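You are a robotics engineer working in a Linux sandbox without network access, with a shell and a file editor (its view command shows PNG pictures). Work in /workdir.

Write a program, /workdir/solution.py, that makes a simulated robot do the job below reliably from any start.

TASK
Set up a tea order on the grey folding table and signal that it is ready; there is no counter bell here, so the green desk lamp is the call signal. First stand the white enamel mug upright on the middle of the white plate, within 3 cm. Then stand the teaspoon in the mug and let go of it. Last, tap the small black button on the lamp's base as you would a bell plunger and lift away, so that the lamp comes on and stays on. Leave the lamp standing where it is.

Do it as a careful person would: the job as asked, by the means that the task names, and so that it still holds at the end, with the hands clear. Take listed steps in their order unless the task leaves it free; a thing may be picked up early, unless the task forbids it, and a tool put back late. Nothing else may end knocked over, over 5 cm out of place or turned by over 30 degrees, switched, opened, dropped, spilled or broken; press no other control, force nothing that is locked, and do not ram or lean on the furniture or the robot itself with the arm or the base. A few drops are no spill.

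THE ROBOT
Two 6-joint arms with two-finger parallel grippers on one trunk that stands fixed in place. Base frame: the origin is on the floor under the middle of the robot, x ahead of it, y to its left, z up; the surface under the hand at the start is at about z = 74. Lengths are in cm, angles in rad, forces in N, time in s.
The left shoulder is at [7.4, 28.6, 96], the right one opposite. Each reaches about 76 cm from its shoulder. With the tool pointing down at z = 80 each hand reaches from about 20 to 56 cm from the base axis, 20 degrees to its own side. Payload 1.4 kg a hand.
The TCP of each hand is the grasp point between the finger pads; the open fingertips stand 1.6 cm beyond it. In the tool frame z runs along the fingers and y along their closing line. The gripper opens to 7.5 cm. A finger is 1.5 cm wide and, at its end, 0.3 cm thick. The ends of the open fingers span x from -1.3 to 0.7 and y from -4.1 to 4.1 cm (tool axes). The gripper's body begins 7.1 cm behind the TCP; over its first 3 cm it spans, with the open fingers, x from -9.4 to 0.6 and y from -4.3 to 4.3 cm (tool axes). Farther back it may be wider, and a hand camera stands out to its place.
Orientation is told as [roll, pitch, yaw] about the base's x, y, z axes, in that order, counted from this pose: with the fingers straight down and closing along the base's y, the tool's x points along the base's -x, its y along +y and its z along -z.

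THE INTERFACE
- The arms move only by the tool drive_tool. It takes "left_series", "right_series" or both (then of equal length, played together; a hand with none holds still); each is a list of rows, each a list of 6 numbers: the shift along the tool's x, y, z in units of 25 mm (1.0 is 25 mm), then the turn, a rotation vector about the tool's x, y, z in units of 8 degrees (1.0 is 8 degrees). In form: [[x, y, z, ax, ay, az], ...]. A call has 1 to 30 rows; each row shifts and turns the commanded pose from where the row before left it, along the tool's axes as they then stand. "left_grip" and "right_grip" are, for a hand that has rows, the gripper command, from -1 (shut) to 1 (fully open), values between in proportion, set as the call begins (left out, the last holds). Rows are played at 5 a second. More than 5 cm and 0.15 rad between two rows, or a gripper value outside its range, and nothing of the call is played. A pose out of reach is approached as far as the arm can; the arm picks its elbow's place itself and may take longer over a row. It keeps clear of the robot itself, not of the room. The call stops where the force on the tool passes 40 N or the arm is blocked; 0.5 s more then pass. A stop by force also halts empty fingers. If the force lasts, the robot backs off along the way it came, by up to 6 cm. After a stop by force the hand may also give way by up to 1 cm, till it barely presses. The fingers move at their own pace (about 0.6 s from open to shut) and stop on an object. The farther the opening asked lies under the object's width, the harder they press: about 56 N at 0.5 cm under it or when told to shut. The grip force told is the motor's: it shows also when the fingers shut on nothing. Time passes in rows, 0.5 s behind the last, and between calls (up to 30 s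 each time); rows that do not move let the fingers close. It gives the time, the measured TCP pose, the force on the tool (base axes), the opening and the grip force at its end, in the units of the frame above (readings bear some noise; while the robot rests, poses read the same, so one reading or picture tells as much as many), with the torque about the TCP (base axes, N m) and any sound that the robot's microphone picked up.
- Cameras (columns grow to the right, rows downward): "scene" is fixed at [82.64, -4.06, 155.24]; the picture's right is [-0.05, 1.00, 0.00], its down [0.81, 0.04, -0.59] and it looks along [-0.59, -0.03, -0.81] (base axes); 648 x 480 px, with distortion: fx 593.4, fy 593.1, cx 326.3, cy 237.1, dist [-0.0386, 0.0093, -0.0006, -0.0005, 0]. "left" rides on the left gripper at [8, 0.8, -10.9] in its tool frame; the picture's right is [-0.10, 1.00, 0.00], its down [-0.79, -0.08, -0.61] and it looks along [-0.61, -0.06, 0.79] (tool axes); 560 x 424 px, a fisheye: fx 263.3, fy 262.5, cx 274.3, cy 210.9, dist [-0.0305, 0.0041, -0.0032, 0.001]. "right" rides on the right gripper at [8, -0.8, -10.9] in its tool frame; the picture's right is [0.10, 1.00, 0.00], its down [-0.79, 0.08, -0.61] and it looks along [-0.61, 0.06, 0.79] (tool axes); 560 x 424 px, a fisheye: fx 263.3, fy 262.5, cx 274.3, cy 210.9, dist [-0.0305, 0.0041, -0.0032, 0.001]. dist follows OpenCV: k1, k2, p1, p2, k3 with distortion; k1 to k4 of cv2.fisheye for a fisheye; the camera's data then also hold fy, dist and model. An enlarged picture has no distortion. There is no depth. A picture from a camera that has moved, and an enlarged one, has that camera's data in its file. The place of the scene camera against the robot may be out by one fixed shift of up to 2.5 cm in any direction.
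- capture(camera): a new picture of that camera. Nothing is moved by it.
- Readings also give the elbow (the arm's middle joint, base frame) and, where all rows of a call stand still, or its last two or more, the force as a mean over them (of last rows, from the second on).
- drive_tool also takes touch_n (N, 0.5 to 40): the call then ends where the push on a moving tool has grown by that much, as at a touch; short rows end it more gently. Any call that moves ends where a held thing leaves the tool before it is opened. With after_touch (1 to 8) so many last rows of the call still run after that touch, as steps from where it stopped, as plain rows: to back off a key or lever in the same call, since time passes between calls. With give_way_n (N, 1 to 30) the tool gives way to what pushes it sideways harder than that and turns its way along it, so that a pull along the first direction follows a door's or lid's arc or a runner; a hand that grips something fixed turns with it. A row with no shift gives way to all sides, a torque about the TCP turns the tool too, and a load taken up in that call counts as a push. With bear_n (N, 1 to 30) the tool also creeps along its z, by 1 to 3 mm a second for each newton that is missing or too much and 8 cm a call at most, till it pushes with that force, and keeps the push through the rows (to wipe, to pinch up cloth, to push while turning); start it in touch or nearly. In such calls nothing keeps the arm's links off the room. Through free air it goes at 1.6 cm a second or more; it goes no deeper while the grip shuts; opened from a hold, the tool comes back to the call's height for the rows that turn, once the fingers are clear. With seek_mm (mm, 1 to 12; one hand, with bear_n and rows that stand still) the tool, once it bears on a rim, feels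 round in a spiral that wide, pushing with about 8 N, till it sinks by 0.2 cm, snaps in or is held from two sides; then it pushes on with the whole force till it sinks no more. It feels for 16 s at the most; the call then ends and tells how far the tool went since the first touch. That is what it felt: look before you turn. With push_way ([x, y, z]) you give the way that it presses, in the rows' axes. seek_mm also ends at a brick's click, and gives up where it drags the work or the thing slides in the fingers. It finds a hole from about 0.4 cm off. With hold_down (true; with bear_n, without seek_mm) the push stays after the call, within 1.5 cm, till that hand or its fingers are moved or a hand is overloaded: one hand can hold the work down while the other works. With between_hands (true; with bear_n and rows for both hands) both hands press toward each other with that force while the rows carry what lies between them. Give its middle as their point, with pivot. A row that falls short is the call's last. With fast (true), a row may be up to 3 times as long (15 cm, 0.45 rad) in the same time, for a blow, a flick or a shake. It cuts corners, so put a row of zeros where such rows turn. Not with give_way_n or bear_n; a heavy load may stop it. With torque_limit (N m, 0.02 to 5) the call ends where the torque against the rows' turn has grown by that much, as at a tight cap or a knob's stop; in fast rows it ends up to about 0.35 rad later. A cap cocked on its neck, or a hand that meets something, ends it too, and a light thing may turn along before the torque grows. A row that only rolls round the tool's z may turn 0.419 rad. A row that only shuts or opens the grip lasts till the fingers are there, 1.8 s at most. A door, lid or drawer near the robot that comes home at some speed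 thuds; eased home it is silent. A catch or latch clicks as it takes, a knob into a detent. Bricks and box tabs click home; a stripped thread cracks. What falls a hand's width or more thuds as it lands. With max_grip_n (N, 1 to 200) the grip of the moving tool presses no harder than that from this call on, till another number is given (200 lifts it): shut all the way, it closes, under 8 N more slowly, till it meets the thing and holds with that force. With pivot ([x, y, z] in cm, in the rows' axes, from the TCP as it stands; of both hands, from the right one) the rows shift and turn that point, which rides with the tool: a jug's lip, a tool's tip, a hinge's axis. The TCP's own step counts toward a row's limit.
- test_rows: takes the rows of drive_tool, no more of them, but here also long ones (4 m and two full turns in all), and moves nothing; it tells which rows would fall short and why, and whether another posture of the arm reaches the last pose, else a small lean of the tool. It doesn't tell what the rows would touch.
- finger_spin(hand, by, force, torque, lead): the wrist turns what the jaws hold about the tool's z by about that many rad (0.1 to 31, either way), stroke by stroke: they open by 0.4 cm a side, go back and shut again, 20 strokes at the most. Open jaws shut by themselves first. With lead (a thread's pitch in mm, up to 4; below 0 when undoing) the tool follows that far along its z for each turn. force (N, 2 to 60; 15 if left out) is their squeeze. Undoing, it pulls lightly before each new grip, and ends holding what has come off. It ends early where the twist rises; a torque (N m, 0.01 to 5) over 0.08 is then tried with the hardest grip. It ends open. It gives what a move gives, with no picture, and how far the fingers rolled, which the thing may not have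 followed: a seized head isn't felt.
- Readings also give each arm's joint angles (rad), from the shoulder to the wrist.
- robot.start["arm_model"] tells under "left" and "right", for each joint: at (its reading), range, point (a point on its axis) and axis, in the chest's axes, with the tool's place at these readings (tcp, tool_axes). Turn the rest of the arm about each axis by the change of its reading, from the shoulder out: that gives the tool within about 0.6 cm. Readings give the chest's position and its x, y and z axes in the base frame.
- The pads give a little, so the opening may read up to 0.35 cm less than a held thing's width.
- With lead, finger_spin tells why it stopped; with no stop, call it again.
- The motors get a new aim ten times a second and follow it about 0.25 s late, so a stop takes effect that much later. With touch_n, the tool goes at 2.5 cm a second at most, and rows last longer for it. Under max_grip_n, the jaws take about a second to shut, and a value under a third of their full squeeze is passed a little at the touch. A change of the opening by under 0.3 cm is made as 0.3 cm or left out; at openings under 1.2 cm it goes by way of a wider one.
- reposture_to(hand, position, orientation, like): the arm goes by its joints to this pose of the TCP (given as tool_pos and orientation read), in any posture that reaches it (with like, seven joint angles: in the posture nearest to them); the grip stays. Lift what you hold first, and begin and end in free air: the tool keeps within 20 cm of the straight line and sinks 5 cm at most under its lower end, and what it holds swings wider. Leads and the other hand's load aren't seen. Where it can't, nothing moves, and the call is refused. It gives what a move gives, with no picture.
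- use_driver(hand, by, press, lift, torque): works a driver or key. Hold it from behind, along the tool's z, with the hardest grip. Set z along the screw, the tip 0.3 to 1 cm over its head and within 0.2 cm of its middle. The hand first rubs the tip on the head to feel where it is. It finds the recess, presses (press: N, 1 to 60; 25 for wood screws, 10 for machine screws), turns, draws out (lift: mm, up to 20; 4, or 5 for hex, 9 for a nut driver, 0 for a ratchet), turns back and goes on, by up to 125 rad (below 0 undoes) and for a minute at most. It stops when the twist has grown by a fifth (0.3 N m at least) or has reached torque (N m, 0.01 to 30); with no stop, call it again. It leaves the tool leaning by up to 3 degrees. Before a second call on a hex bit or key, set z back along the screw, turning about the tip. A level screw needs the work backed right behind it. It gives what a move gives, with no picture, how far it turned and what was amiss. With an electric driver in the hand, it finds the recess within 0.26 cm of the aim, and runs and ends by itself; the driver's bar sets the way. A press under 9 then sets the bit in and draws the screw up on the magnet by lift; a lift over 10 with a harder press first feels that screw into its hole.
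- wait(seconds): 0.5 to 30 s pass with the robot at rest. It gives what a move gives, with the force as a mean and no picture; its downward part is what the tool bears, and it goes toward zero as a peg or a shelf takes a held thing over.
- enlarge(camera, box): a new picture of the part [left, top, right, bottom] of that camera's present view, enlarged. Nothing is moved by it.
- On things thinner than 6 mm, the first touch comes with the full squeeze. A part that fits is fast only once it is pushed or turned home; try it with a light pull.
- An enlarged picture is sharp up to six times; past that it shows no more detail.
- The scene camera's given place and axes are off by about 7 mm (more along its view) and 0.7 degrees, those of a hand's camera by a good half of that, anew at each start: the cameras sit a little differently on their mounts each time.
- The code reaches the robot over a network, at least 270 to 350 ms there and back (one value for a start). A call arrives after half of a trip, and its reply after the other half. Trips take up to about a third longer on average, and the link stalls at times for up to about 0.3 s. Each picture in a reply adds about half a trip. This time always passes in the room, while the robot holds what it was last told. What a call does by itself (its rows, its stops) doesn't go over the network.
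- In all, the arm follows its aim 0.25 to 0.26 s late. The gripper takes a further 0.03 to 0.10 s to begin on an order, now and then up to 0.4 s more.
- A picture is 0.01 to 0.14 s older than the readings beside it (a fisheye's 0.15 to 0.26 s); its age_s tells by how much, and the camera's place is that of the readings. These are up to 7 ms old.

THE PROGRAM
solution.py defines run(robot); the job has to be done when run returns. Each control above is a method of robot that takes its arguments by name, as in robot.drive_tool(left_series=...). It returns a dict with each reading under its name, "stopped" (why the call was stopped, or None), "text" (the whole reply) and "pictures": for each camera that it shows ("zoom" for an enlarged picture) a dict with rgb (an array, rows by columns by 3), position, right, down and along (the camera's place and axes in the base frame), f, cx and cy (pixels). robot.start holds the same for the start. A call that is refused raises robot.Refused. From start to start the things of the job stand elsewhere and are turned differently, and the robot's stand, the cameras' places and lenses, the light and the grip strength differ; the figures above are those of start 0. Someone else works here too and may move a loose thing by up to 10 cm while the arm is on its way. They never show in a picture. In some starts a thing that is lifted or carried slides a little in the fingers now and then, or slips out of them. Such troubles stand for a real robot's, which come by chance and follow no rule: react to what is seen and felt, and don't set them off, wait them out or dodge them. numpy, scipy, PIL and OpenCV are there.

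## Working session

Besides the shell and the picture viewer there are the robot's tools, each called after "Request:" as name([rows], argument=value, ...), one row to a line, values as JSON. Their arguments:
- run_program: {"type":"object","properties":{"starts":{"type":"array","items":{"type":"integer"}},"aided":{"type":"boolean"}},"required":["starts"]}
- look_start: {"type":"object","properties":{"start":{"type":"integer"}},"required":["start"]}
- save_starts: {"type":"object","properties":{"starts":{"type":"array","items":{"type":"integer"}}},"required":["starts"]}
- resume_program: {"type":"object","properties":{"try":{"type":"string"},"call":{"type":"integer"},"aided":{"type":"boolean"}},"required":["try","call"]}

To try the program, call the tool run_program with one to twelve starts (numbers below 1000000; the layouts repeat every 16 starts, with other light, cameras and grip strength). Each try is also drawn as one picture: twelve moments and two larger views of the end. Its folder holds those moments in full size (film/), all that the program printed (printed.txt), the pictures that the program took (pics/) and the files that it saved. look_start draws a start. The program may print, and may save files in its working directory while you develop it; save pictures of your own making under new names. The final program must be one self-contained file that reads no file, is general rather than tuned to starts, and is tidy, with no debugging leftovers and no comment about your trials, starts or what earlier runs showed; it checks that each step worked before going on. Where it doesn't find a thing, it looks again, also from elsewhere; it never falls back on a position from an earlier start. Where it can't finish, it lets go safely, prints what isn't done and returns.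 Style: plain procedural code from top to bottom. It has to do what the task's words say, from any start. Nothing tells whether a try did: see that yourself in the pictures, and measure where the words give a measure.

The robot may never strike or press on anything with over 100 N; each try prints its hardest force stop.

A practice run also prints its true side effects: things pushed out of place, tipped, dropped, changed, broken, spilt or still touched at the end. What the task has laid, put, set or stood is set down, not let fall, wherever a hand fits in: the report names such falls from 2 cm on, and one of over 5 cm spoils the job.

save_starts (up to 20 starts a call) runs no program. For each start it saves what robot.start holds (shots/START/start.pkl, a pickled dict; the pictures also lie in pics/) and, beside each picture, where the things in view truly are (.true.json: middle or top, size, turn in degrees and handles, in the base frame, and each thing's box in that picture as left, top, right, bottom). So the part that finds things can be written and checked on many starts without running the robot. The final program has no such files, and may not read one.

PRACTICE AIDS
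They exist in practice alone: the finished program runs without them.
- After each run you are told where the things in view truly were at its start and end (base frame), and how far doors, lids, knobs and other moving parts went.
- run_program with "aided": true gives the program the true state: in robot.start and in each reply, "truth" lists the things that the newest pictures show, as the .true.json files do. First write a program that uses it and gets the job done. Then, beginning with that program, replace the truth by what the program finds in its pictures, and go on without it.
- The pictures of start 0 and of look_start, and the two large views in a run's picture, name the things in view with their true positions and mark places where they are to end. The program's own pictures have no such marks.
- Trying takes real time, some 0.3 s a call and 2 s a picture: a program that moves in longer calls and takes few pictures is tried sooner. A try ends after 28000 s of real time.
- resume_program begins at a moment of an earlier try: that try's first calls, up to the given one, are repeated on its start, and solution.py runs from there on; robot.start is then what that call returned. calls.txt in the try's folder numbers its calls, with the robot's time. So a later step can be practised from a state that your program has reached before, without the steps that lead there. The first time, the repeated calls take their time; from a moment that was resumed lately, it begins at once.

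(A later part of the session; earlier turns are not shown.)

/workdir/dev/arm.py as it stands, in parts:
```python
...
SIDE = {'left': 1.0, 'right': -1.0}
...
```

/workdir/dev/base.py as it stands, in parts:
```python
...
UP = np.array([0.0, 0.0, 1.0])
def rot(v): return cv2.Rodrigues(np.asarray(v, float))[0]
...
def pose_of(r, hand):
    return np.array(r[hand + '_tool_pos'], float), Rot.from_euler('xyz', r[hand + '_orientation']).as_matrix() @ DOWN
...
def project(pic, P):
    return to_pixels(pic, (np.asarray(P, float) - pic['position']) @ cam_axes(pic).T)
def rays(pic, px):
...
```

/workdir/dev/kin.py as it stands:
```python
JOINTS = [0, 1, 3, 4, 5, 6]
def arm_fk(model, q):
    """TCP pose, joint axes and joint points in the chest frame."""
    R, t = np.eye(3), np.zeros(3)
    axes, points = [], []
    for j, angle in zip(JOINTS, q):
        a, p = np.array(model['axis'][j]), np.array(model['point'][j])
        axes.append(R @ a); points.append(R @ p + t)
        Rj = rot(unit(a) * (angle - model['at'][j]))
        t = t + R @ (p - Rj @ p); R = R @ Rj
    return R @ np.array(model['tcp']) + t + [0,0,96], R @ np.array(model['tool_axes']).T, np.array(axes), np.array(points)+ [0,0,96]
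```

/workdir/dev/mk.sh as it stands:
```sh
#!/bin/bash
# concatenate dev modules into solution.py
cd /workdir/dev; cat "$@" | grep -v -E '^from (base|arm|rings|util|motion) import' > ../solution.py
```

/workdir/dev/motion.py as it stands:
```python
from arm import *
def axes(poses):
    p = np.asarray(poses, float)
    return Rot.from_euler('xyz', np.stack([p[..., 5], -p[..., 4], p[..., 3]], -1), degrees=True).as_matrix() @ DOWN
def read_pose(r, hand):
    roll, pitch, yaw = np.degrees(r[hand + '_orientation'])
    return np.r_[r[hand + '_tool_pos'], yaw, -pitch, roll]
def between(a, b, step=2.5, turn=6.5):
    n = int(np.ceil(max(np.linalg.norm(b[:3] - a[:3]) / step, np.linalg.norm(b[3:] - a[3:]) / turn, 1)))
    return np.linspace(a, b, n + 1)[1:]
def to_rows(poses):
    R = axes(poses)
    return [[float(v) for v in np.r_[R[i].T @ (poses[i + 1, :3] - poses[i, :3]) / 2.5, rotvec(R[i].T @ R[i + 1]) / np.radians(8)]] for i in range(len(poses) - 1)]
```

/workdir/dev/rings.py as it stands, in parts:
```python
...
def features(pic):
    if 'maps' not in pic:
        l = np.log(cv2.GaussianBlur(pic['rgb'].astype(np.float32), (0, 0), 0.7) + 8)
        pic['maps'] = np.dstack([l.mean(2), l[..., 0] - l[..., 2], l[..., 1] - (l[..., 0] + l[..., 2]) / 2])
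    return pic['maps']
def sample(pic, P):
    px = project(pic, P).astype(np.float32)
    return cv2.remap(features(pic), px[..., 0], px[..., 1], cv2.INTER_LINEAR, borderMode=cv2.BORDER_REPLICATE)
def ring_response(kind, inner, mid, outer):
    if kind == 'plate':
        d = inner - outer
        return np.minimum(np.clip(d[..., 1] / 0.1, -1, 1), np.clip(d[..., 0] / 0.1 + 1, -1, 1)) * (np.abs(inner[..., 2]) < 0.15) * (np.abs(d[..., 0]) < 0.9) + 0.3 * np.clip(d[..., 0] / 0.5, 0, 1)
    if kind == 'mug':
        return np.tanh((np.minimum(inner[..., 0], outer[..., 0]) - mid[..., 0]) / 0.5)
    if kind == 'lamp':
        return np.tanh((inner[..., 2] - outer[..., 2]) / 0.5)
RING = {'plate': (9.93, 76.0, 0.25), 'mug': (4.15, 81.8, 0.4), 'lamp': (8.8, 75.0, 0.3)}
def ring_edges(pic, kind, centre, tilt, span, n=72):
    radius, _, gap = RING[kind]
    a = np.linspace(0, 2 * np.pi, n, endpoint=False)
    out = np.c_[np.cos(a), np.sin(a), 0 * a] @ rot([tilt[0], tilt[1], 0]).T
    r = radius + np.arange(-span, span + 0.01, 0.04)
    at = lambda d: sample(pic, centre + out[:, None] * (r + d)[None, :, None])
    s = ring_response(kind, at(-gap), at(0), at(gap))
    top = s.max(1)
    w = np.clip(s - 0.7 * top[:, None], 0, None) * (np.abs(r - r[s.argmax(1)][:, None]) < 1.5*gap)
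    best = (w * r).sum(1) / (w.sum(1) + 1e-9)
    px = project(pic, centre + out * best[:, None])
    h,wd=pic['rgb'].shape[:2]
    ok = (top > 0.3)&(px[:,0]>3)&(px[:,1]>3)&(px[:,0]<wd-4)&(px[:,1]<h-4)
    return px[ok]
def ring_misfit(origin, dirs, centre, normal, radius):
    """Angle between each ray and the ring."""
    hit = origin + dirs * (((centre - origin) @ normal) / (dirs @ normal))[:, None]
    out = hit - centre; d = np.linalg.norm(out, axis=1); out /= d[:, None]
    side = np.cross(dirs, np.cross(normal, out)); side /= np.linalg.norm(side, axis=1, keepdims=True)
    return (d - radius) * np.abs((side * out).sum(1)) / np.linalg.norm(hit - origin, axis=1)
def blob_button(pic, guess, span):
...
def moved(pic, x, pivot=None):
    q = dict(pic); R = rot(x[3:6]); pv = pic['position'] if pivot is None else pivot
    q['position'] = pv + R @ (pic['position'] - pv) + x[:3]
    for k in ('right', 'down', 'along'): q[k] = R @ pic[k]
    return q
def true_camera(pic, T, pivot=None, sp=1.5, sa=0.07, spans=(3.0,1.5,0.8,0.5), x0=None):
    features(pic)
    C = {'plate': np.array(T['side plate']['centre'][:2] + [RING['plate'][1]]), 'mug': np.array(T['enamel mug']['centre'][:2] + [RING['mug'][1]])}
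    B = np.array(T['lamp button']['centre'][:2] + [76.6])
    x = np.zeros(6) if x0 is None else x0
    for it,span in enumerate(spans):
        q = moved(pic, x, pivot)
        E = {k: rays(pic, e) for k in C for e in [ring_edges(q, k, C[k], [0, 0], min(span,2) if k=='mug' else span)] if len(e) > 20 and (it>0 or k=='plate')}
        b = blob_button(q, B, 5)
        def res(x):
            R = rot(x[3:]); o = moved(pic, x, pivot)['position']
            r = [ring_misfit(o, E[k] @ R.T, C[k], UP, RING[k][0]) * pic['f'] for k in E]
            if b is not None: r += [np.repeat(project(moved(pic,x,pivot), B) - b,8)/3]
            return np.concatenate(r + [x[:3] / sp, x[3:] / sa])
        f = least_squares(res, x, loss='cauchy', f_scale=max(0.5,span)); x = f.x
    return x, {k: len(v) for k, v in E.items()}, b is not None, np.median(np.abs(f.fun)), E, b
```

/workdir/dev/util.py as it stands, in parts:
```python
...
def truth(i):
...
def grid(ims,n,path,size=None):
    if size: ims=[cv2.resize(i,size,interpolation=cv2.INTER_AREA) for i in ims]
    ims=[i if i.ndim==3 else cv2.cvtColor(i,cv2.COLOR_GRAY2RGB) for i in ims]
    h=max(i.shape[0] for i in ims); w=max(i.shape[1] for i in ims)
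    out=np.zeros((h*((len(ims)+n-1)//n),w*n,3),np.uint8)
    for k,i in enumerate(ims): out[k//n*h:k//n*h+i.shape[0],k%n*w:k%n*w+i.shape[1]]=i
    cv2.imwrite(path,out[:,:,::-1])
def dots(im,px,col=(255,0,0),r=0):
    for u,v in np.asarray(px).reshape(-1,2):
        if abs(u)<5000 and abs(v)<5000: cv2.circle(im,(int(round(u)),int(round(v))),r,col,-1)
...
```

```bash
cd /workdir; cat >> dev/rings.py <<'EOF'
def ring_votes(pic, kind, centre, reach, z, slack):
    radius, _, gap = RING[kind]
    cell = gap / 1.0 if kind=='mug' else 0.35
    pad = int((radius + slack) / cell) + 4
    half = int(reach / cell)
    g = np.arange(-half - pad, half + pad + 1) * cell
    view = sample(pic, np.dstack([centre[0] + g[:, None] + 0 * g, centre[1] + g + 0 * g[:, None], np.full((len(g), len(g)), z)]))
    def shifted(im, d):
        return cv2.warpAffine(im, np.array([[1, 0, -d[1]], [0, 1, -d[0]]], float), im.shape[1::-1], borderMode=cv2.BORDER_REPLICATE)
    votes = np.zeros((2 * half + 1,) * 2, np.float32)
    n=32
    for a in np.arange(n) * 2 * np.pi / n:
        u = np.array([np.cos(a), np.sin(a)])
        s = ring_response(kind, shifted(view, -u * gap*1.3 / cell), view, shifted(view, u * gap*1.3 / cell)).astype(np.float32)
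        best = -1
        for d in np.arange(-slack, slack + 0.01, cell*0.9):
            i, j = np.round(pad + u * (radius + d) / cell).astype(int)
            best = np.maximum(best, s[i:i + 2 * half + 1, j:j + 2 * half + 1]*(1-0.25*abs(d)/slack))
        votes += np.clip(best,0,1) / n
    i, j = np.unravel_index(votes.argmax(), votes.shape)
    return np.array([centre[0] + (i - half) * cell, centre[1] + (j - half) * cell, z]), votes.max()
def fit_ring(pic, kind, centre, sz=2.0, st=0.08):
    x = np.r_[centre, 0, 0]; radius=RING[kind][0]
    for span in (radius*0.16, radius*0.1, 0.5, 0.4):
        px = ring_edges(pic, kind, x[:3], x[3:], span)
        if len(px) < 15: return None
        d = rays(pic, px)
        def res(x): return np.r_[ring_misfit(pic['position'], d, x[:3], rot([x[3], x[4], 0])[:, 2], radius) * pic['f'], (x[2] - centre[2]) / sz, x[3:] / st]
        f = least_squares(res, x, loss='cauchy', f_scale=max(0.6, span*1.5)); x = f.x
    good = np.abs(f.fun[:-3]) < 1.0
    return dict(centre=x[:3], tilt=x[3:], px=px[good], share=good.sum() / 72, rms=np.sqrt(np.mean(f.fun[:-3][good]**2)))
EOF
cat > dev/a_calib.py <<'EOF'
import sys; sys.path.insert(0,'/workdir/dev')
from rings import *; from util import *; from motion import *
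import time
allobs={}
for i in (2,7,9,15):
    s,log=pickle.load(open(f'runs/005_start{i}/log.pkl','rb')); T=truth(i); ims=[];obs=[]
    for h,r,p in log:
        im=p['rgb'].copy(); o={}
        for k,n in (('plate','side plate'),('mug','enamel mug')):
            c,v=ring_votes(p,k,T[n]['centre'],8,RING[k][1],RING[k][0]*0.12)
            f=fit_ring(p,k,c)
            if f and f['share']>0.4: o[k]=f; dots(im,f['px'],(255,0,0),1)
            cv2.putText(im,f"{k} {v:.2f} {f['share'] if f else 0:.2f}",(5,395+20*(k=='mug')),0,.6,(255,255,0),2)
        b=blob_button(p,np.array(T['lamp button']['centre']),7)
        if b is not None: o['button']=b; dots(im,b,(255,0,0),2)
        p.pop('maps'); obs.append((h,r,p,o)); ims.append(im)
    allobs[i]=(s,obs)
    if i==7: grid(ims[1:13]+ims[16:24],4,'pics/a.png',(400,303))
pickle.dump(allobs,open('dev/calib_obs.pkl','wb'))
EOF
time python3 dev/a_calib.py
```

```text
real	0m8.870s
user	0m8.651s
sys	0m0.416s
```

View /workdir/pics/a.png

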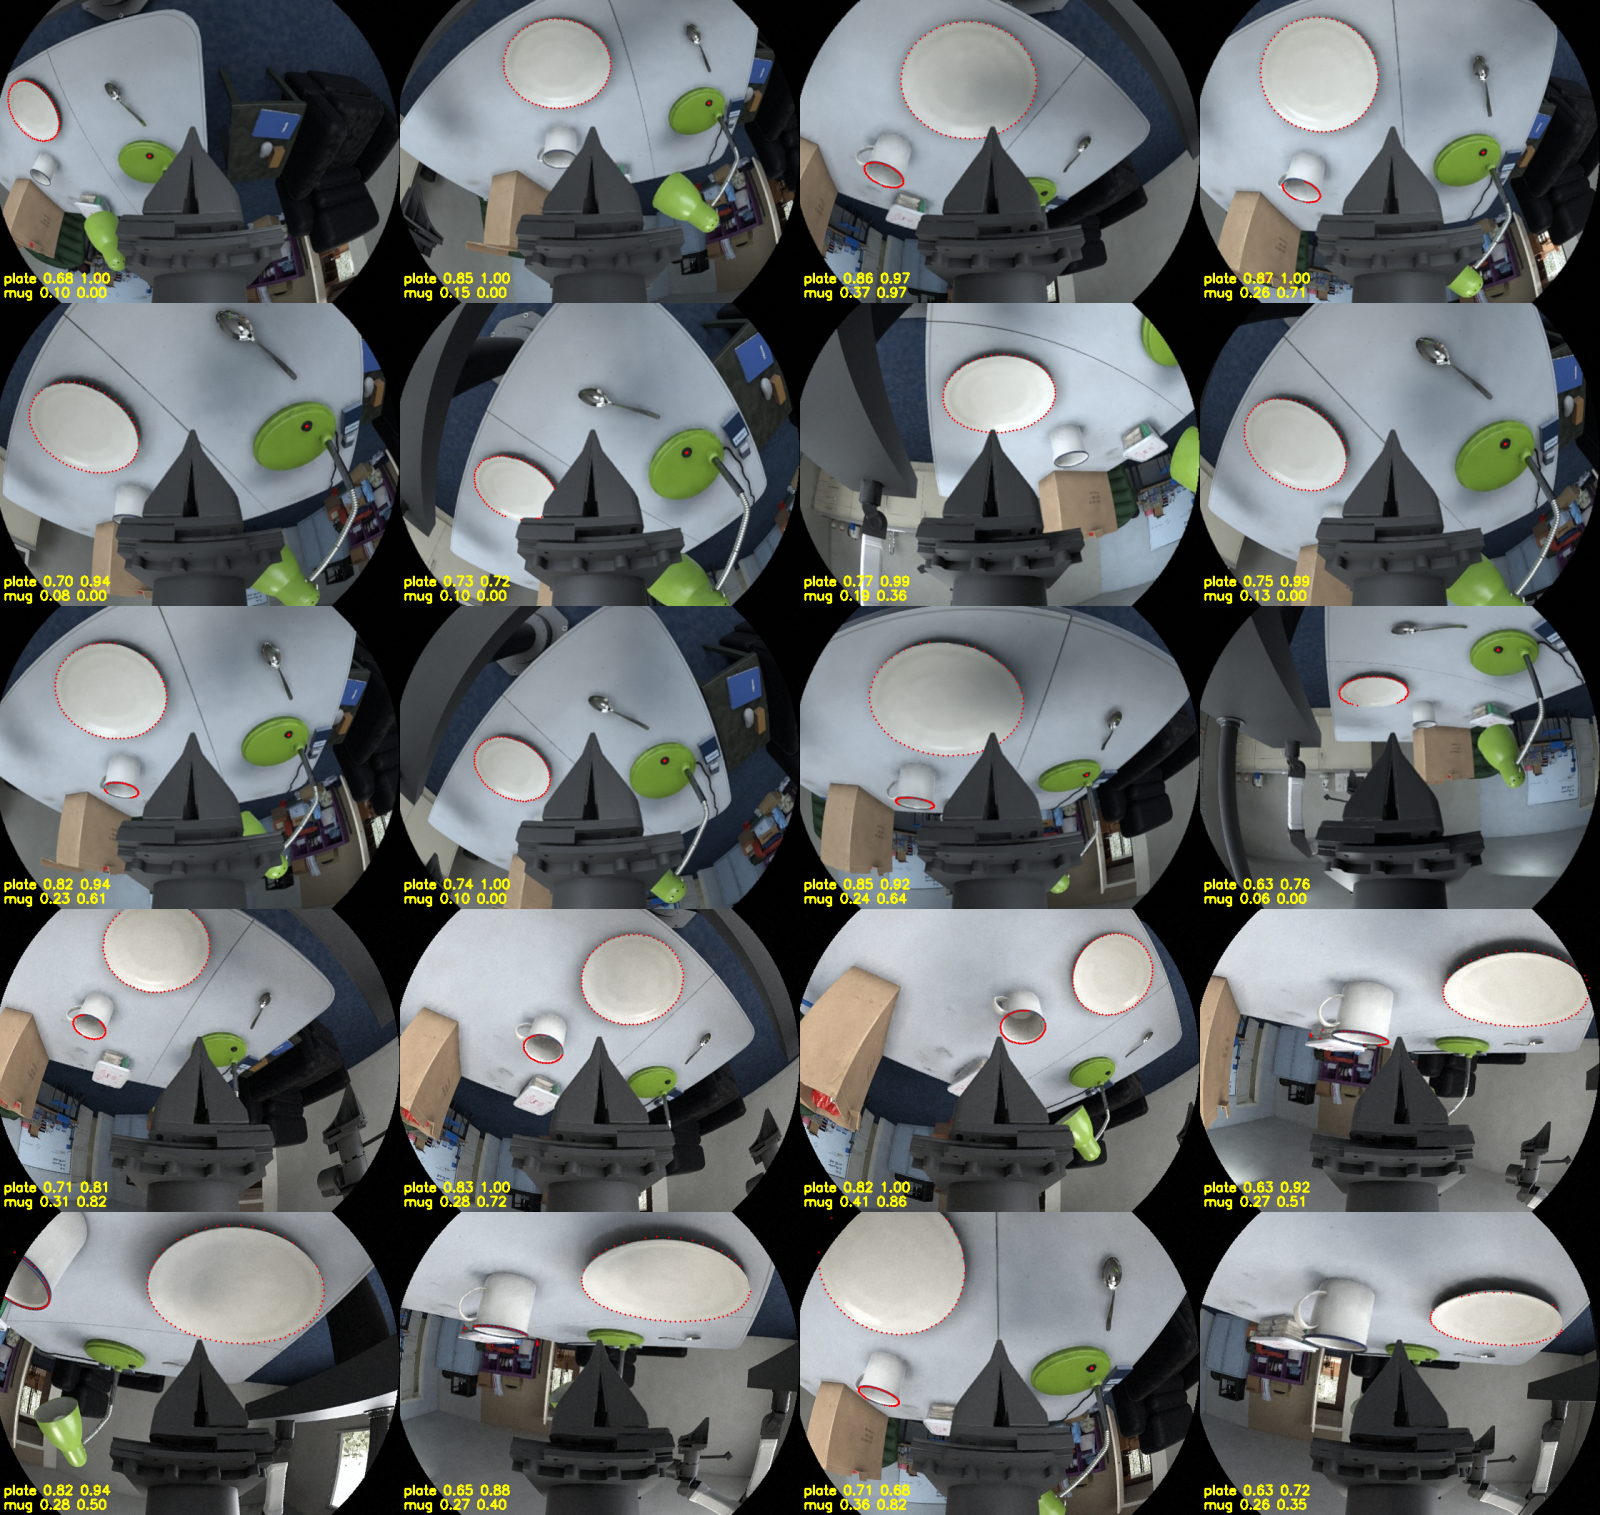

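```bash
cd /workdir; python3 - <<'EOF'
s=open('dev/rings.py').read()
a=s.index('def ring_edges'); b=s.index('def ring_misfit')
s=s[:a]+'''def at_pixels(pic, px):
    px = px.astype(np.float32)
    return cv2.remap(features(pic), px[..., 0], px[..., 1], cv2.INTER_LINEAR, borderMode=cv2.BORDER_REPLICATE)
def ring_edges(pic, kind, centre, tilt, span, n=72):
    radius, _, gap = RING[kind]
    a = np.linspace(0, 2 * np.pi, n, endpoint=False)
    P = centre + radius * np.c_[np.cos(a), np.sin(a), 0 * a] @ rot([tilt[0], tilt[1], 0]).T
    px = project(pic, P)
    along = np.roll(px, -1, 0) - np.roll(px, 1, 0)
    out = along[:, ::-1] * [1, -1] / np.linalg.norm(along, axis=1, keepdims=True)
    out *= np.sign(((px - px.mean(0)) * out).sum())
    scale = pic['f'] / np.linalg.norm(P - pic['position'], axis=1)[:, None]
    t = np.linspace(-1, 1, 61) * np.maximum(span * scale, 2.5)
    at = lambda d: at_pixels(pic, px[:, None] + (t + d)[..., None] * out[:, None])
    if kind == 'mug':
        w = np.maximum(gap * scale, 2.2)
        s = (np.minimum(at(-w), at(w)) - at(0))[..., 0] / 0.4
    elif kind == 'plate':
        d = at(-1.3) - at(1.3); inner = at(-3.0); outer=at(4.0)
        s = (np.minimum(d[..., 0], 1.0) / 0.4 + d[..., 1] / 0.15) * (np.abs(inner[..., 2]) < 0.15)
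    else:
        s = (at(-1.5) - at(1.5))[..., 2] / 0.4
    top = s.max(1)
    near = np.abs(t - np.take_along_axis(t, s.argmax(1)[:, None], 1)) < np.maximum(gap * scale, 2.0)
    w = np.clip(s - 0.6 * top[:, None], 0, None) * near
    px = px + out * ((w * t).sum(1) / (w.sum(1) + 1e-9))[:, None]
    size = np.array(pic['rgb'].shape[1::-1])
    return px[(top > 0.25) & (px > 3).all(1) & (px < size - 4).all(1)]
'''+s[b:]
s=s.replace("        s = ring_response(kind, shifted(view, -u * gap*1.3 / cell), view, shifted(view, u * gap*1.3 / cell)).astype(np.float32)",
"""        w = max(gap * 1.2, 2.2 / np.linalg.norm(np.diff(project(pic, np.r_[centre[:2], z] + np.array([[0, 0, 0], [u[0], u[1], 0]])), axis=0)))
        s = ring_response(kind, shifted(view, -u * w / cell), view, shifted(view, u * w / cell)).astype(np.float32)""")
s=s.replace("return np.tanh((np.minimum(inner[..., 0], outer[..., 0]) - mid[..., 0]) / 0.5)","return np.tanh((np.minimum(inner[..., 0], outer[..., 0]) - mid[..., 0]) / 0.3)")
open('dev/rings.py','w').write(s)
EOF
python3 dev/a_calib.py
cat > dev/a_calib2.py <<'EOF'
import sys; sys.path.insert(0,'/workdir/dev')
from rings import *; from util import *; from motion import *
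A=pickle.load(open('dev/calib_obs.pkl','rb')); np.set_printoptions(linewidth=200,suppress=True)
for i,(s,obs) in A.items():
    T=truth(i)
    C={'plate':np.r_[T['side plate']['centre'][:2],75.9],'mug':np.r_[T['enamel mug']['centre'][:2],81.8]}; B=np.r_[T['lamp button']['centre'][:2],76.5]
    for h,r,p,o in obs:
        if 'plate' not in o or len(o)<2 or p['position'][2]<92: continue
        P,R=pose_of(r,h); E={k:rays(p,o[k]['px']) for k in C if k in o}
        def res(x):
            q=moved(p,x,P); rr=[ring_misfit(q['position'],E[k]@rot(x[3:]).T,C[k],UP,RING[k][0])*263 for k in E]
            if 'button' in o: rr.append((project(q,B)-o['button'])*2)
            return np.concatenate(rr+[x[:3]/3,x[3:]/.1])
        f=least_squares(res,np.zeros(6)); x=f.x; sd=np.sqrt(np.diag(np.linalg.inv(f.jac.T@f.jac)))*0.5
        if i in (7,9): print(i,h[0],read_pose(r,h)[:5].round().astype(int),'dP',x[:3].round(1),'dR base',np.degrees(x[3:]).round(1),'tool',np.degrees(R.T@x[3:]).round(1),'rms %.2f'%np.sqrt(np.mean(f.fun**2)),''.join(k[0] for k in o))
EOF
python3 dev/a_calib2.py
```

```text
7 l [30 35 98  0 10] dP [ 0.2 -0.3  0.5] dR base [1.5 1.2 0.7] tool [-1.6  1.2 -0.5] rms 0.21 pm
7 l [30 35 98  0 10] dP [ 0.1 -0.2  0.7] dR base [1.5 1.3 0.8] tool [-1.7  1.3 -0.5] rms 0.28 pmb
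7 l [ 30  -1  98 -15  19] dP [ 0.5  0.4 -0. ] dR base [ 2.4 -0.3  1.3] tool [-2.7  0.4 -0.5] rms 0.32 pmb
7 l [30 -7 90 33 10] dP [ 0.6  0.8 -0.1] dR base [ 1.7 -0.2  1. ] tool [-1.4 -1.1 -0.7] rms 0.46 pm
7 l [35  3 92  0  7] dP [0.3 0.3 0. ] dR base [2.7 0.  0.9] tool [-2.8  0.  -0.5] rms 0.43 pmb
7 l [ 38  11  86 -29  15] dP [ 0.1 -0.1 -0.9] dR base [ 0.5 -2.4 -0.5] tool [-1.4 -1.8  0.9] rms 6.23 pmb
7 l [ 35  19  91 -45  -4] dP [ 0.3 -0.1  0.4] dR base [ 2.3 -0.3  0.8] tool [-1.7  1.4 -0.9] rms 0.23 pb
7 l [ 30   3  92 -73  28] dP [ 0.6  0.4 -0.2] dR base [2.6 0.1 1.3] tool [-1.2  2.5 -0.9] rms 0.33 pm
7 l [ 37  11  87 -30   5] dP [-0.7 -0.  -1. ] dR base [-0.8 -7.2 -1.3] tool [-2.8 -6.6  1.5] rms 6.45 pmb
7 l [ 33   6  92 -11  18] dP [0.3 0.5 0. ] dR base [2.3 0.  1.2] tool [-2.5  0.5 -0.5] rms 0.39 pmb
7 l [ 31  20  96 -33   0] dP [ 1.6  0.7 -1.8] dR base [-0.5 -2.6 -4.3] tool [-1.  -2.5  4.2] rms 4.19 pmb
7 l [29 -3 85  9 22] dP [ 0.5  0.7 -0.1] dR base [ 1.9 -0.7  1.1] tool [-2.1 -1.  -0.3] rms 0.48 pmb
7 l [ 30  29  98 -70  47] dP [-2.3  0.2 -1. ] dR base [-0.4 -1.8  1.9] tool [-2.5 -1.  -0.2] rms 2.07 pmb
7 l [ 40  13  96 -78  46] dP [ 3.7 -1.  -0.1] dR base [  1.4  -0.7 -10.2] tool [6.7 1.2 7.8] rms 3.54 pm
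7 r [ 30 -40  98   0  10] dP [ 0.6 -0.4  0.5] dR base [-0.9 -2.8  2.6] tool [ 0.4 -2.7 -2.7] rms 0.22 pm
7 r [ 29  -3 100  19  19] dP [-0.2  0.5  0.4] dR base [ 1.7 -0.9  1.7] tool [-1.8 -1.4 -1.2] rms 0.36 pm
7 r [ 34 -17  99  24   9] dP [0.3 0.3 0.3] dR base [ 1.7 -1.7  2.4] tool [-1.2 -2.3 -2.2] rms 0.36 pm
7 r [ 46 -29  99  28  12] dP [ 0.8  0.2 -0. ] dR base [ 0.8 -2.2  2.8] tool [-0.2 -2.3 -2.8] rms 0.35 pm
7 r [39  5 85 -8 17] dP [-0.6  0.3  0.4] dR base [ 1.9 -1.3  1.6] tool [-2.5 -1.  -1. ] rms 0.60 pmb
7 r [ 35  11  88 -26  29] dP [-1.   0.5  0.1] dR base [ 1.8 -0.5  1.4] tool [-2.2  0.4 -0.3] rms 0.50 pmb
7 r [ 48 -21  93  87  43] dP [0.5 0.4 0.2] dR base [ 1.  -3.4  2.1] tool [ 1.  -1.2 -3.8] rms 0.46 pm
7 r [ 40 -17  91  64  41] dP [ 3.7  1.2 -1.3] dR base [0.8 6.7 5.3] tool [-8.3  2.1  0.2] rms 11.60 pm
7 r [ 28 -15  88 -65  10] dP [-0.5  0.8  0.4] dR base [ 1.1 -1.4  1.3] tool [-1.9  0.4 -1. ] rms 0.51 pm
9 l [ 47  22  93 -47  37] dP [-0.3 -0.2  1.4] dR base [ 0.7 -4.9 -0.7] tool [-2.8 -2.7  3. ] rms 0.24 pb
9 l [ 43   1  96 -71  37] dP [ 0.  -1.   0.5] dR base [-1.5 -4.1 -1.7] tool [-1.7 -2.8  3.4] rms 0.28 pm
9 l [30 -7 90 33 10] dP [-0.5 -0.8 -0.4] dR base [-2.6 -1.9 -1.2] tool [ 3.3 -0.2  0.7] rms 0.50 pm
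9 l [35  3 92  0  6] dP [-0.7 -0.9 -0.3] dR base [-2.1 -3.5 -0.1] tool [ 2.  -3.5 -0.2] rms 2.22 pmb
9 l [ 38  11  86 -29  15] dP [ 1.9 -0.9  0.9] dR base [ 0.4  2.  -4.5] tool [1.8 1.9 4.2] rms 4.38 pmb
9 l [ 30   3  93 -73  28] dP [ 0.  -1.2  0.3] dR base [-2.1 -3.7 -1.7] tool [-1.8 -3.   2.9] rms 0.28 pm
9 l [ 40   6  92 -18  27] dP [-0.3 -1.   0.5] dR base [-0.9 -3.5 -1.9] tool [ 0.7 -3.6  1.8] rms 0.29 pmb
9 l [ 37  11  87 -30   4] dP [-0.1 -0.8  0. ] dR base [-1.5 -3.6 -1.7] tool [-0.3 -3.8  1.7] rms 0.22 pb
9 l [ 33   6  92 -11  18] dP [-0.2 -0.9  0.2] dR base [-1.4 -3.  -1.7] tool [ 1.3 -3.2  1.4] rms 0.27 pmb
9 l [ 41  11  97 -22  27] dP [-0.1 -0.9  0.7] dR base [-0.4 -3.6 -1.9] tool [ 0.  -3.5  2.1] rms 0.28 pmb
9 l [ 32  19  97 -33   1] dP [-0.1 -1.1  0.1] dR base [-1.2 -3.8 -1.5] tool [-1.  -3.9  1.5] rms 0.38 pb
9 r [ 30 -40  98   0  10] dP [ 0.3 -0.2  0.2] dR base [-0.7 -1.2  0.8] tool [ 0.6 -1.2 -0.9] rms 0.24 pm
9 r [29 -4 85  9 21] dP [-0.2 -0.1 -0.2] dR base [ 0.2 -0.8 -0.5] tool [ 0.1 -0.8  0.5] rms 1.09 pm
9 r [ 30  -3 100  19  19] dP [-0.4 -0.1 -0.3] dR base [ 0.7 -1.1  0.5] tool [-0.4 -1.2 -0.4] rms 0.17 pm
9 r [ 34 -17  99  24   9] dP [ 0.  -0.  -0.1] dR base [ 0.2 -0.9  0.6] tool [ 0.1 -0.9 -0.6] rms 0.23 pm
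9 r [ 33   4  93 -25  31] dP [-0.5 -0.1 -0.3] dR base [ 0.8 -1.1 -0.1] tool [-0.9 -0.6  0.6] rms 0.29 pmb
9 r [ 47 -29  99  28  11] dP [ 0.4  0.1 -0.2] dR base [-0.1 -0.8  0.9] tool [ 0.2 -0.7 -1. ] rms 0.24 pm
9 r [39  4 85 -8 17] dP [-0.4 -0.3 -0.2] dR base [ 0.6 -1.4 -0. ] tool [-0.8 -1.3  0.3] rms 0.44 pmb
9 r [ 26 -11  94 -33  19] dP [-0.3  0.4 -0.2] dR base [ 0.1 -0.8 -0.2] tool [-0.4 -0.7  0.3] rms 0.36 pm
9 r [ 35  11  88 -27  29] dP [-0.5 -0.1 -0.3] dR base [ 0.7 -1.1 -0. ] tool [-0.9 -0.6  0.6] rms 0.38 pmb
```

```bash
cd /workdir; cat > dev/a_calib3.py <<'EOF'
import sys; sys.path.insert(0,'/workdir/dev')
from rings import *; from util import *; from motion import *
exec(open('dev/kin.py').read())
A=pickle.load(open('dev/calib_obs.pkl','rb')); np.set_printoptions(linewidth=200,suppress=True)
for i,(s,obs) in A.items():
  T=truth(i)
  C={'plate':np.r_[T['side plate']['centre'][:2],75.9],'mug':np.r_[T['enamel mug']['centre'][:2],81.8]}; B=np.r_[T['lamp button']['centre'][:2],76.5]
  for hand in SIDE:
    V=[]
    for h,r,p,o in obs:
        if h!=hand or 'plate' not in o or p['position'][2]<90: continue
        o={k:v for k,v in o.items() if k=='button' or v['share']>0.7}
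        P,R=pose_of(r,h); q=[r[h+'_joint angles'][j] for j in JOINTS]; _,_,ax,pt=arm_fk(s['arm_model'][h],q)
        com=[(pt[1]+pt[2])/2,(pt[2]+pt[3])/2,pt[3],P+R@[-4.3,0,-11]]; m=[1.2,1.0,0.7,0.9]
        tau=np.array([sum(mm*np.cross(c-pt[j],-UP)@ax[j] for c,mm,k in zip(com,m,[1,2,3,5]) if k>=j) for j in range(6)])*0.0981
        V.append((p,P,R,ax,pt,{k:rays(p,o[k]['px']) for k in C if k in o},o.get('button'),tau))
    def cam(v,x):
        p,P,R,ax,pt,E,b,tau=v; dq=x[:6]+x[12:18]*tau
        w=dq@ax; t=dq@np.cross(ax,P-pt)
        q=moved(p,np.r_[R@x[6:9],R@x[9:12]]); return moved(q,np.r_[t,w],P), rot(w)@rot(R@x[9:12])
    def res(x,sc):
        rr=[]
        for v in V:
            q,Rw=cam(v,x)
            rr+=[ring_misfit(q['position'],v[5][k]@Rw.T,C[k],UP,RING[k][0])*263/3 for k in v[5]]
            if v[6] is not None: rr.append((project(q,B)-v[6]))
        return np.concatenate(rr+[x[:6]/.05,x[6:9]/.3,x[9:12]/.006,x[12:]/sc])
    for sc in (1e-6,.005):
        f=least_squares(res,np.zeros(18),args=(sc,),loss='soft_l1',x_scale=np.r_[[.01]*6,[.3]*3,[.01]*3,[sc]*6]); x=f.x
        print(i,hand[0],'dq',np.degrees(x[:6]).round(1),'mount',x[6:9].round(2),np.degrees(x[9:12]).round(1),'comp',np.degrees(x[13:17]).round(2),'med px %.2f p90 %.2f'%tuple(3*np.percentile(np.abs(f.fun),[50,90])))
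EOF
python3 dev/a_calib3.py
```

```text
2 l dq [-1.5  2.1 -1.2  2.9  1.2  2.5] mount [-0.86  0.16  0.34] [ 0.4 -0.  -0.1] comp [-0.  0.  0. -0.] med px 1.21 p90 3.12
2 l dq [-1.5  3.3 -0.7  3.7  1.1  2.5] mount [-0.76  0.25  0.65] [ 0.3 -0.2 -0.1] comp [-0.1  -0.34  1.38  0.54] med px 0.93 p90 2.90
2 r dq [ 0.5  0.4  0.1 -1.1  1.7 -0.6] mount [ 0.04 -0.29 -0.04] [-0.1 -0.1  0. ] comp [ 0. -0. -0.  0.] med px 0.70 p90 1.79
2 r dq [ 0.4 -0.3  0.5 -1.4  1.5 -0.8] mount [-0.06 -0.28  0.01] [-0.1 -0.   0. ] comp [0.06 0.02 0.14 0.58] med px 0.68 p90 1.69
7 l dq [-0.5  1.6 -0.8  1.   1.3  0.2] mount [-0.25 -0.01 -0.71] [-0.1 -0.2 -0. ] comp [-0.  0.  0.  0.] med px 0.80 p90 2.12
7 l dq [-0.3  0.8 -1.8  1.7  1.3  0.2] mount [-0.23  0.03 -0.17] [-0.1 -0.4 -0.1] comp [0.05 0.08 1.72 1.37] med px 0.71 p90 1.91
7 r dq [ 0.9 -0.6  1.1 -2.6 -0.5 -1. ] mount [ 0.03 -0.42 -0.58] [-0.   0.2  0. ] comp [ 0. -0. -0.  0.] med px 1.04 p90 2.39
7 r dq [ 0.6 -3.4  3.  -3.  -0.7 -1.3] mount [ 0.2  -0.25 -0.19] [ 0.1 -0.   0.1] comp [ 0.16 -0.1  -0.36  0.97] med px 0.63 p90 1.45
9 l dq [ 0.7 -0.2  0.9 -3.2 -0.9 -1.7] mount [ 0.26  0.08 -0.33] [-0.6 -0.9 -0. ] comp [ 0. -0. -0.  0.] med px 0.63 p90 1.49
9 l dq [ 0.7 -1.3  1.6 -3.1 -0.6 -1.6] mount [ 0.21  0.05 -0.27] [-0.3 -0.8  0. ] comp [ 0.1  -0.11 -0.22  0.41] med px 0.46 p90 1.16
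9 r dq [ 0.  -0.2  0.7 -1.2 -0.1  0.1] mount [ 0.42 -0.34 -0.12] [-0.1 -0.4  0.1] comp [ 0. -0. -0.  0.] med px 0.39 p90 1.13
9 r dq [-0.  -1.4  1.5 -1.4 -0.2  0. ] mount [ 0.4  -0.23  0.01] [ 0.  -0.4  0.1] comp [ 0.06 -0.04 -0.06 -0.  ] med px 0.37 p90 1.07
15 l dq [-0.2 -1.1  1.8 -2.7 -1.9  0.9] mount [0.16 0.05 0.48] [-0.3 -0.9 -0. ] comp [ 0. -0. -0. -0.] med px 0.71 p90 1.64
15 l dq [-0.2 -2.2  1.6 -2.9 -1.8  0.9] mount [0.11 0.01 0.47] [-0.2 -0.7 -0. ] comp [ 0.09  0.13  0.16 -0.08] med px 0.65 p90 1.39
15 r dq [ 0.2  0.1  0.4 -1.   0.6 -1.2] mount [ 0.08 -0.44 -0.56] [-0.6  0.   0.1] comp [ 0. -0. -0.  0.] med px 0.97 p90 2.25
15 r dq [ 0.2 -0.   1.6 -0.9  0.6 -1.2] mount [ 0.08 -0.45 -0.46] [-0.6  0.   0.1] comp [ 0.   -0.24  0.17  0.39] med px 0.96 p90 2.23
```

```bash
cd /workdir; cat > dev/p_close.py <<'EOF'
import pickle
def run(robot):
    s=robot.start; log=[]
    cmd={h:read_pose(s,h) for h in SIDE}
    def go(h,p,**k):
        path=np.vstack([cmd[h],between(cmd[h],np.array(p,float))])
        for i in range(0,len(path)-1,30): r=robot.drive_tool(**{h+'_series':to_rows(path[i:i+31])},**k)
        cmd[h]=path[-1]; return robot.wait(seconds=0.5)
    def zoom(h,X,w):
        p=robot.capture(camera=h)['pictures'][h]; u,v=project(p,X); u=np.clip(u,w,559-w); v=np.clip(v,w,423-w)
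        z=robot.enlarge(camera=h,box=[int(u-w),int(v-w),int(u+w),int(v+w)])['pictures']['zoom']; log.append((p,z))
    go('left',[30,30,95,0,10,0]); go('right',[45,-25,92,0,30,0])
    go('right',[48,-21,84,0,45,0]); zoom('right',[58,-16,78],80)
    go('right',[52,-18,90,0,20,0]); zoom('right',[58,-16,78],80)
    go('left',[36,16,80,15,45,0],left_grip=1); zoom('left',[41.9,15.6,74.7],110)
    go('left',[44,16,86,15,0,0]); zoom('left',[41.9,15.6,74.7],110)
    go('left',[53,17,84,0,40,0]); zoom('left',[59.2,17.3,76.7],60)
    go('left',[50,17,79.5,0,45,0]); zoom('left',[59.2,17.3,76.7],60)
    pickle.dump((s,log),open('log.pkl','wb'))
EOF
dev/mk.sh base.py arm.py motion.py p_close.py
```

```text
(no output)
```

Request:
run_program(starts=[9], aided=true)

```text
start 9: the program ran to its end; ended at 34 s after 28 calls; force stops 0; side effects: none; picture: runs/006_start9/film.png
truly, at the start (base frame, cm): enamel mug middle [58.1, -15.7, 78.0], turned -90.0 degrees; side plate middle [39.7, -11.1, 75.0], turned 97.0 degrees; teaspoon middle [41.9, 15.6, 74.7], turned -72.0 degrees; lamp button middle [59.2, 17.3, 76.6], slid to -0.0 (shut 0.0, open 0.3); lamp gooseneck middle [65.7, 13.2, 96.7], turned to -0.0 degrees (shut -70.0, open 70.0); lamp neck middle [64.5, 18.7, 91.3], turned to 0.2 degrees (shut -35.0, open 30.0); lamp shade middle [67.7, 6.4, 97.9], turned to 0.0 degrees (shut -50.0, open 40.0)
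truly, at the end (base frame, cm): enamel mug middle [58.1, -15.7, 78.0], turned -90.0 degrees; side plate middle [39.7, -11.1, 75.0], turned 97.0 degrees; teaspoon middle [41.9, 15.6, 74.7], turned -72.0 degrees; lamp button middle [59.2, 17.3, 76.6], slid to -0.0 (shut 0.0, open 0.3); desk lamp middle [64.2, 15.3, 80.8], turned -90.0 degrees; lamp neck middle [64.5, 18.7, 91.3], turned to 0.2 degrees (shut -35.0, open 30.0); packet of labels middle [65.8, 28.6, 74.6], turned -90.0 degrees; lamp gooseneck middle [65.7, 13.2, 96.7], turned to -0.0 degrees (shut -70.0, open 70.0); pencil eraser middle [72.5, 28.1, 74.8], turned -98.0 degrees; lamp shade middle [67.7, 6.4, 97.9], turned to 0.0 degrees (shut -50.0, open 40.0); milk powder sachet middle [84.3, -16.6, 78.6], turned -98.0 degrees; milk powder sachet middle [84.3, -16.5, 76.9], turned -99.0 degrees; milk powder sachet middle [84.4, -16.4, 75.2], turned -100.0 degrees; mint tea sachet middle [85.1, -11.7, 76.9], turned -99.0 degrees; lunch box lid middle [88.2, -15.7, 80.2], turned -99.0 degrees; lunch box middle [88.2, -15.7, 77.1], turned -99.0 degrees
truly, parts that move: lamp button slides from 0 (shut) to 3 (open) mm: -0 at the start, -0 to -0 on the way, -0 at the end; lamp gooseneck turns from -70 (shut) to 70 (open) degrees: -0 at the start, -0 to -0 on the way, -0 at the end; lamp neck turns from -35 (shut) to 30 (open) degrees: 0.2 at the start, 0.2 to 0.2 on the way, 0.2 at the end; lamp shade turns from -50 (shut) to 40 (open) degrees: 0 at the start, 0 to 0 on the way, 0 at the end
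```

```bash
cd /workdir; python3 - <<'EOF'
import sys; sys.path.insert(0,'/workdir/dev')
from util import *
s,log=pickle.load(open('runs/007_start9/log.pkl' if os.path.exists('runs/007_start9') else 'runs/006_start9/log.pkl','rb'))
grid([z['rgb'] for p,z in log],3,'pics/a.png',(520,520))
EOF
```

```text
(no output)
```

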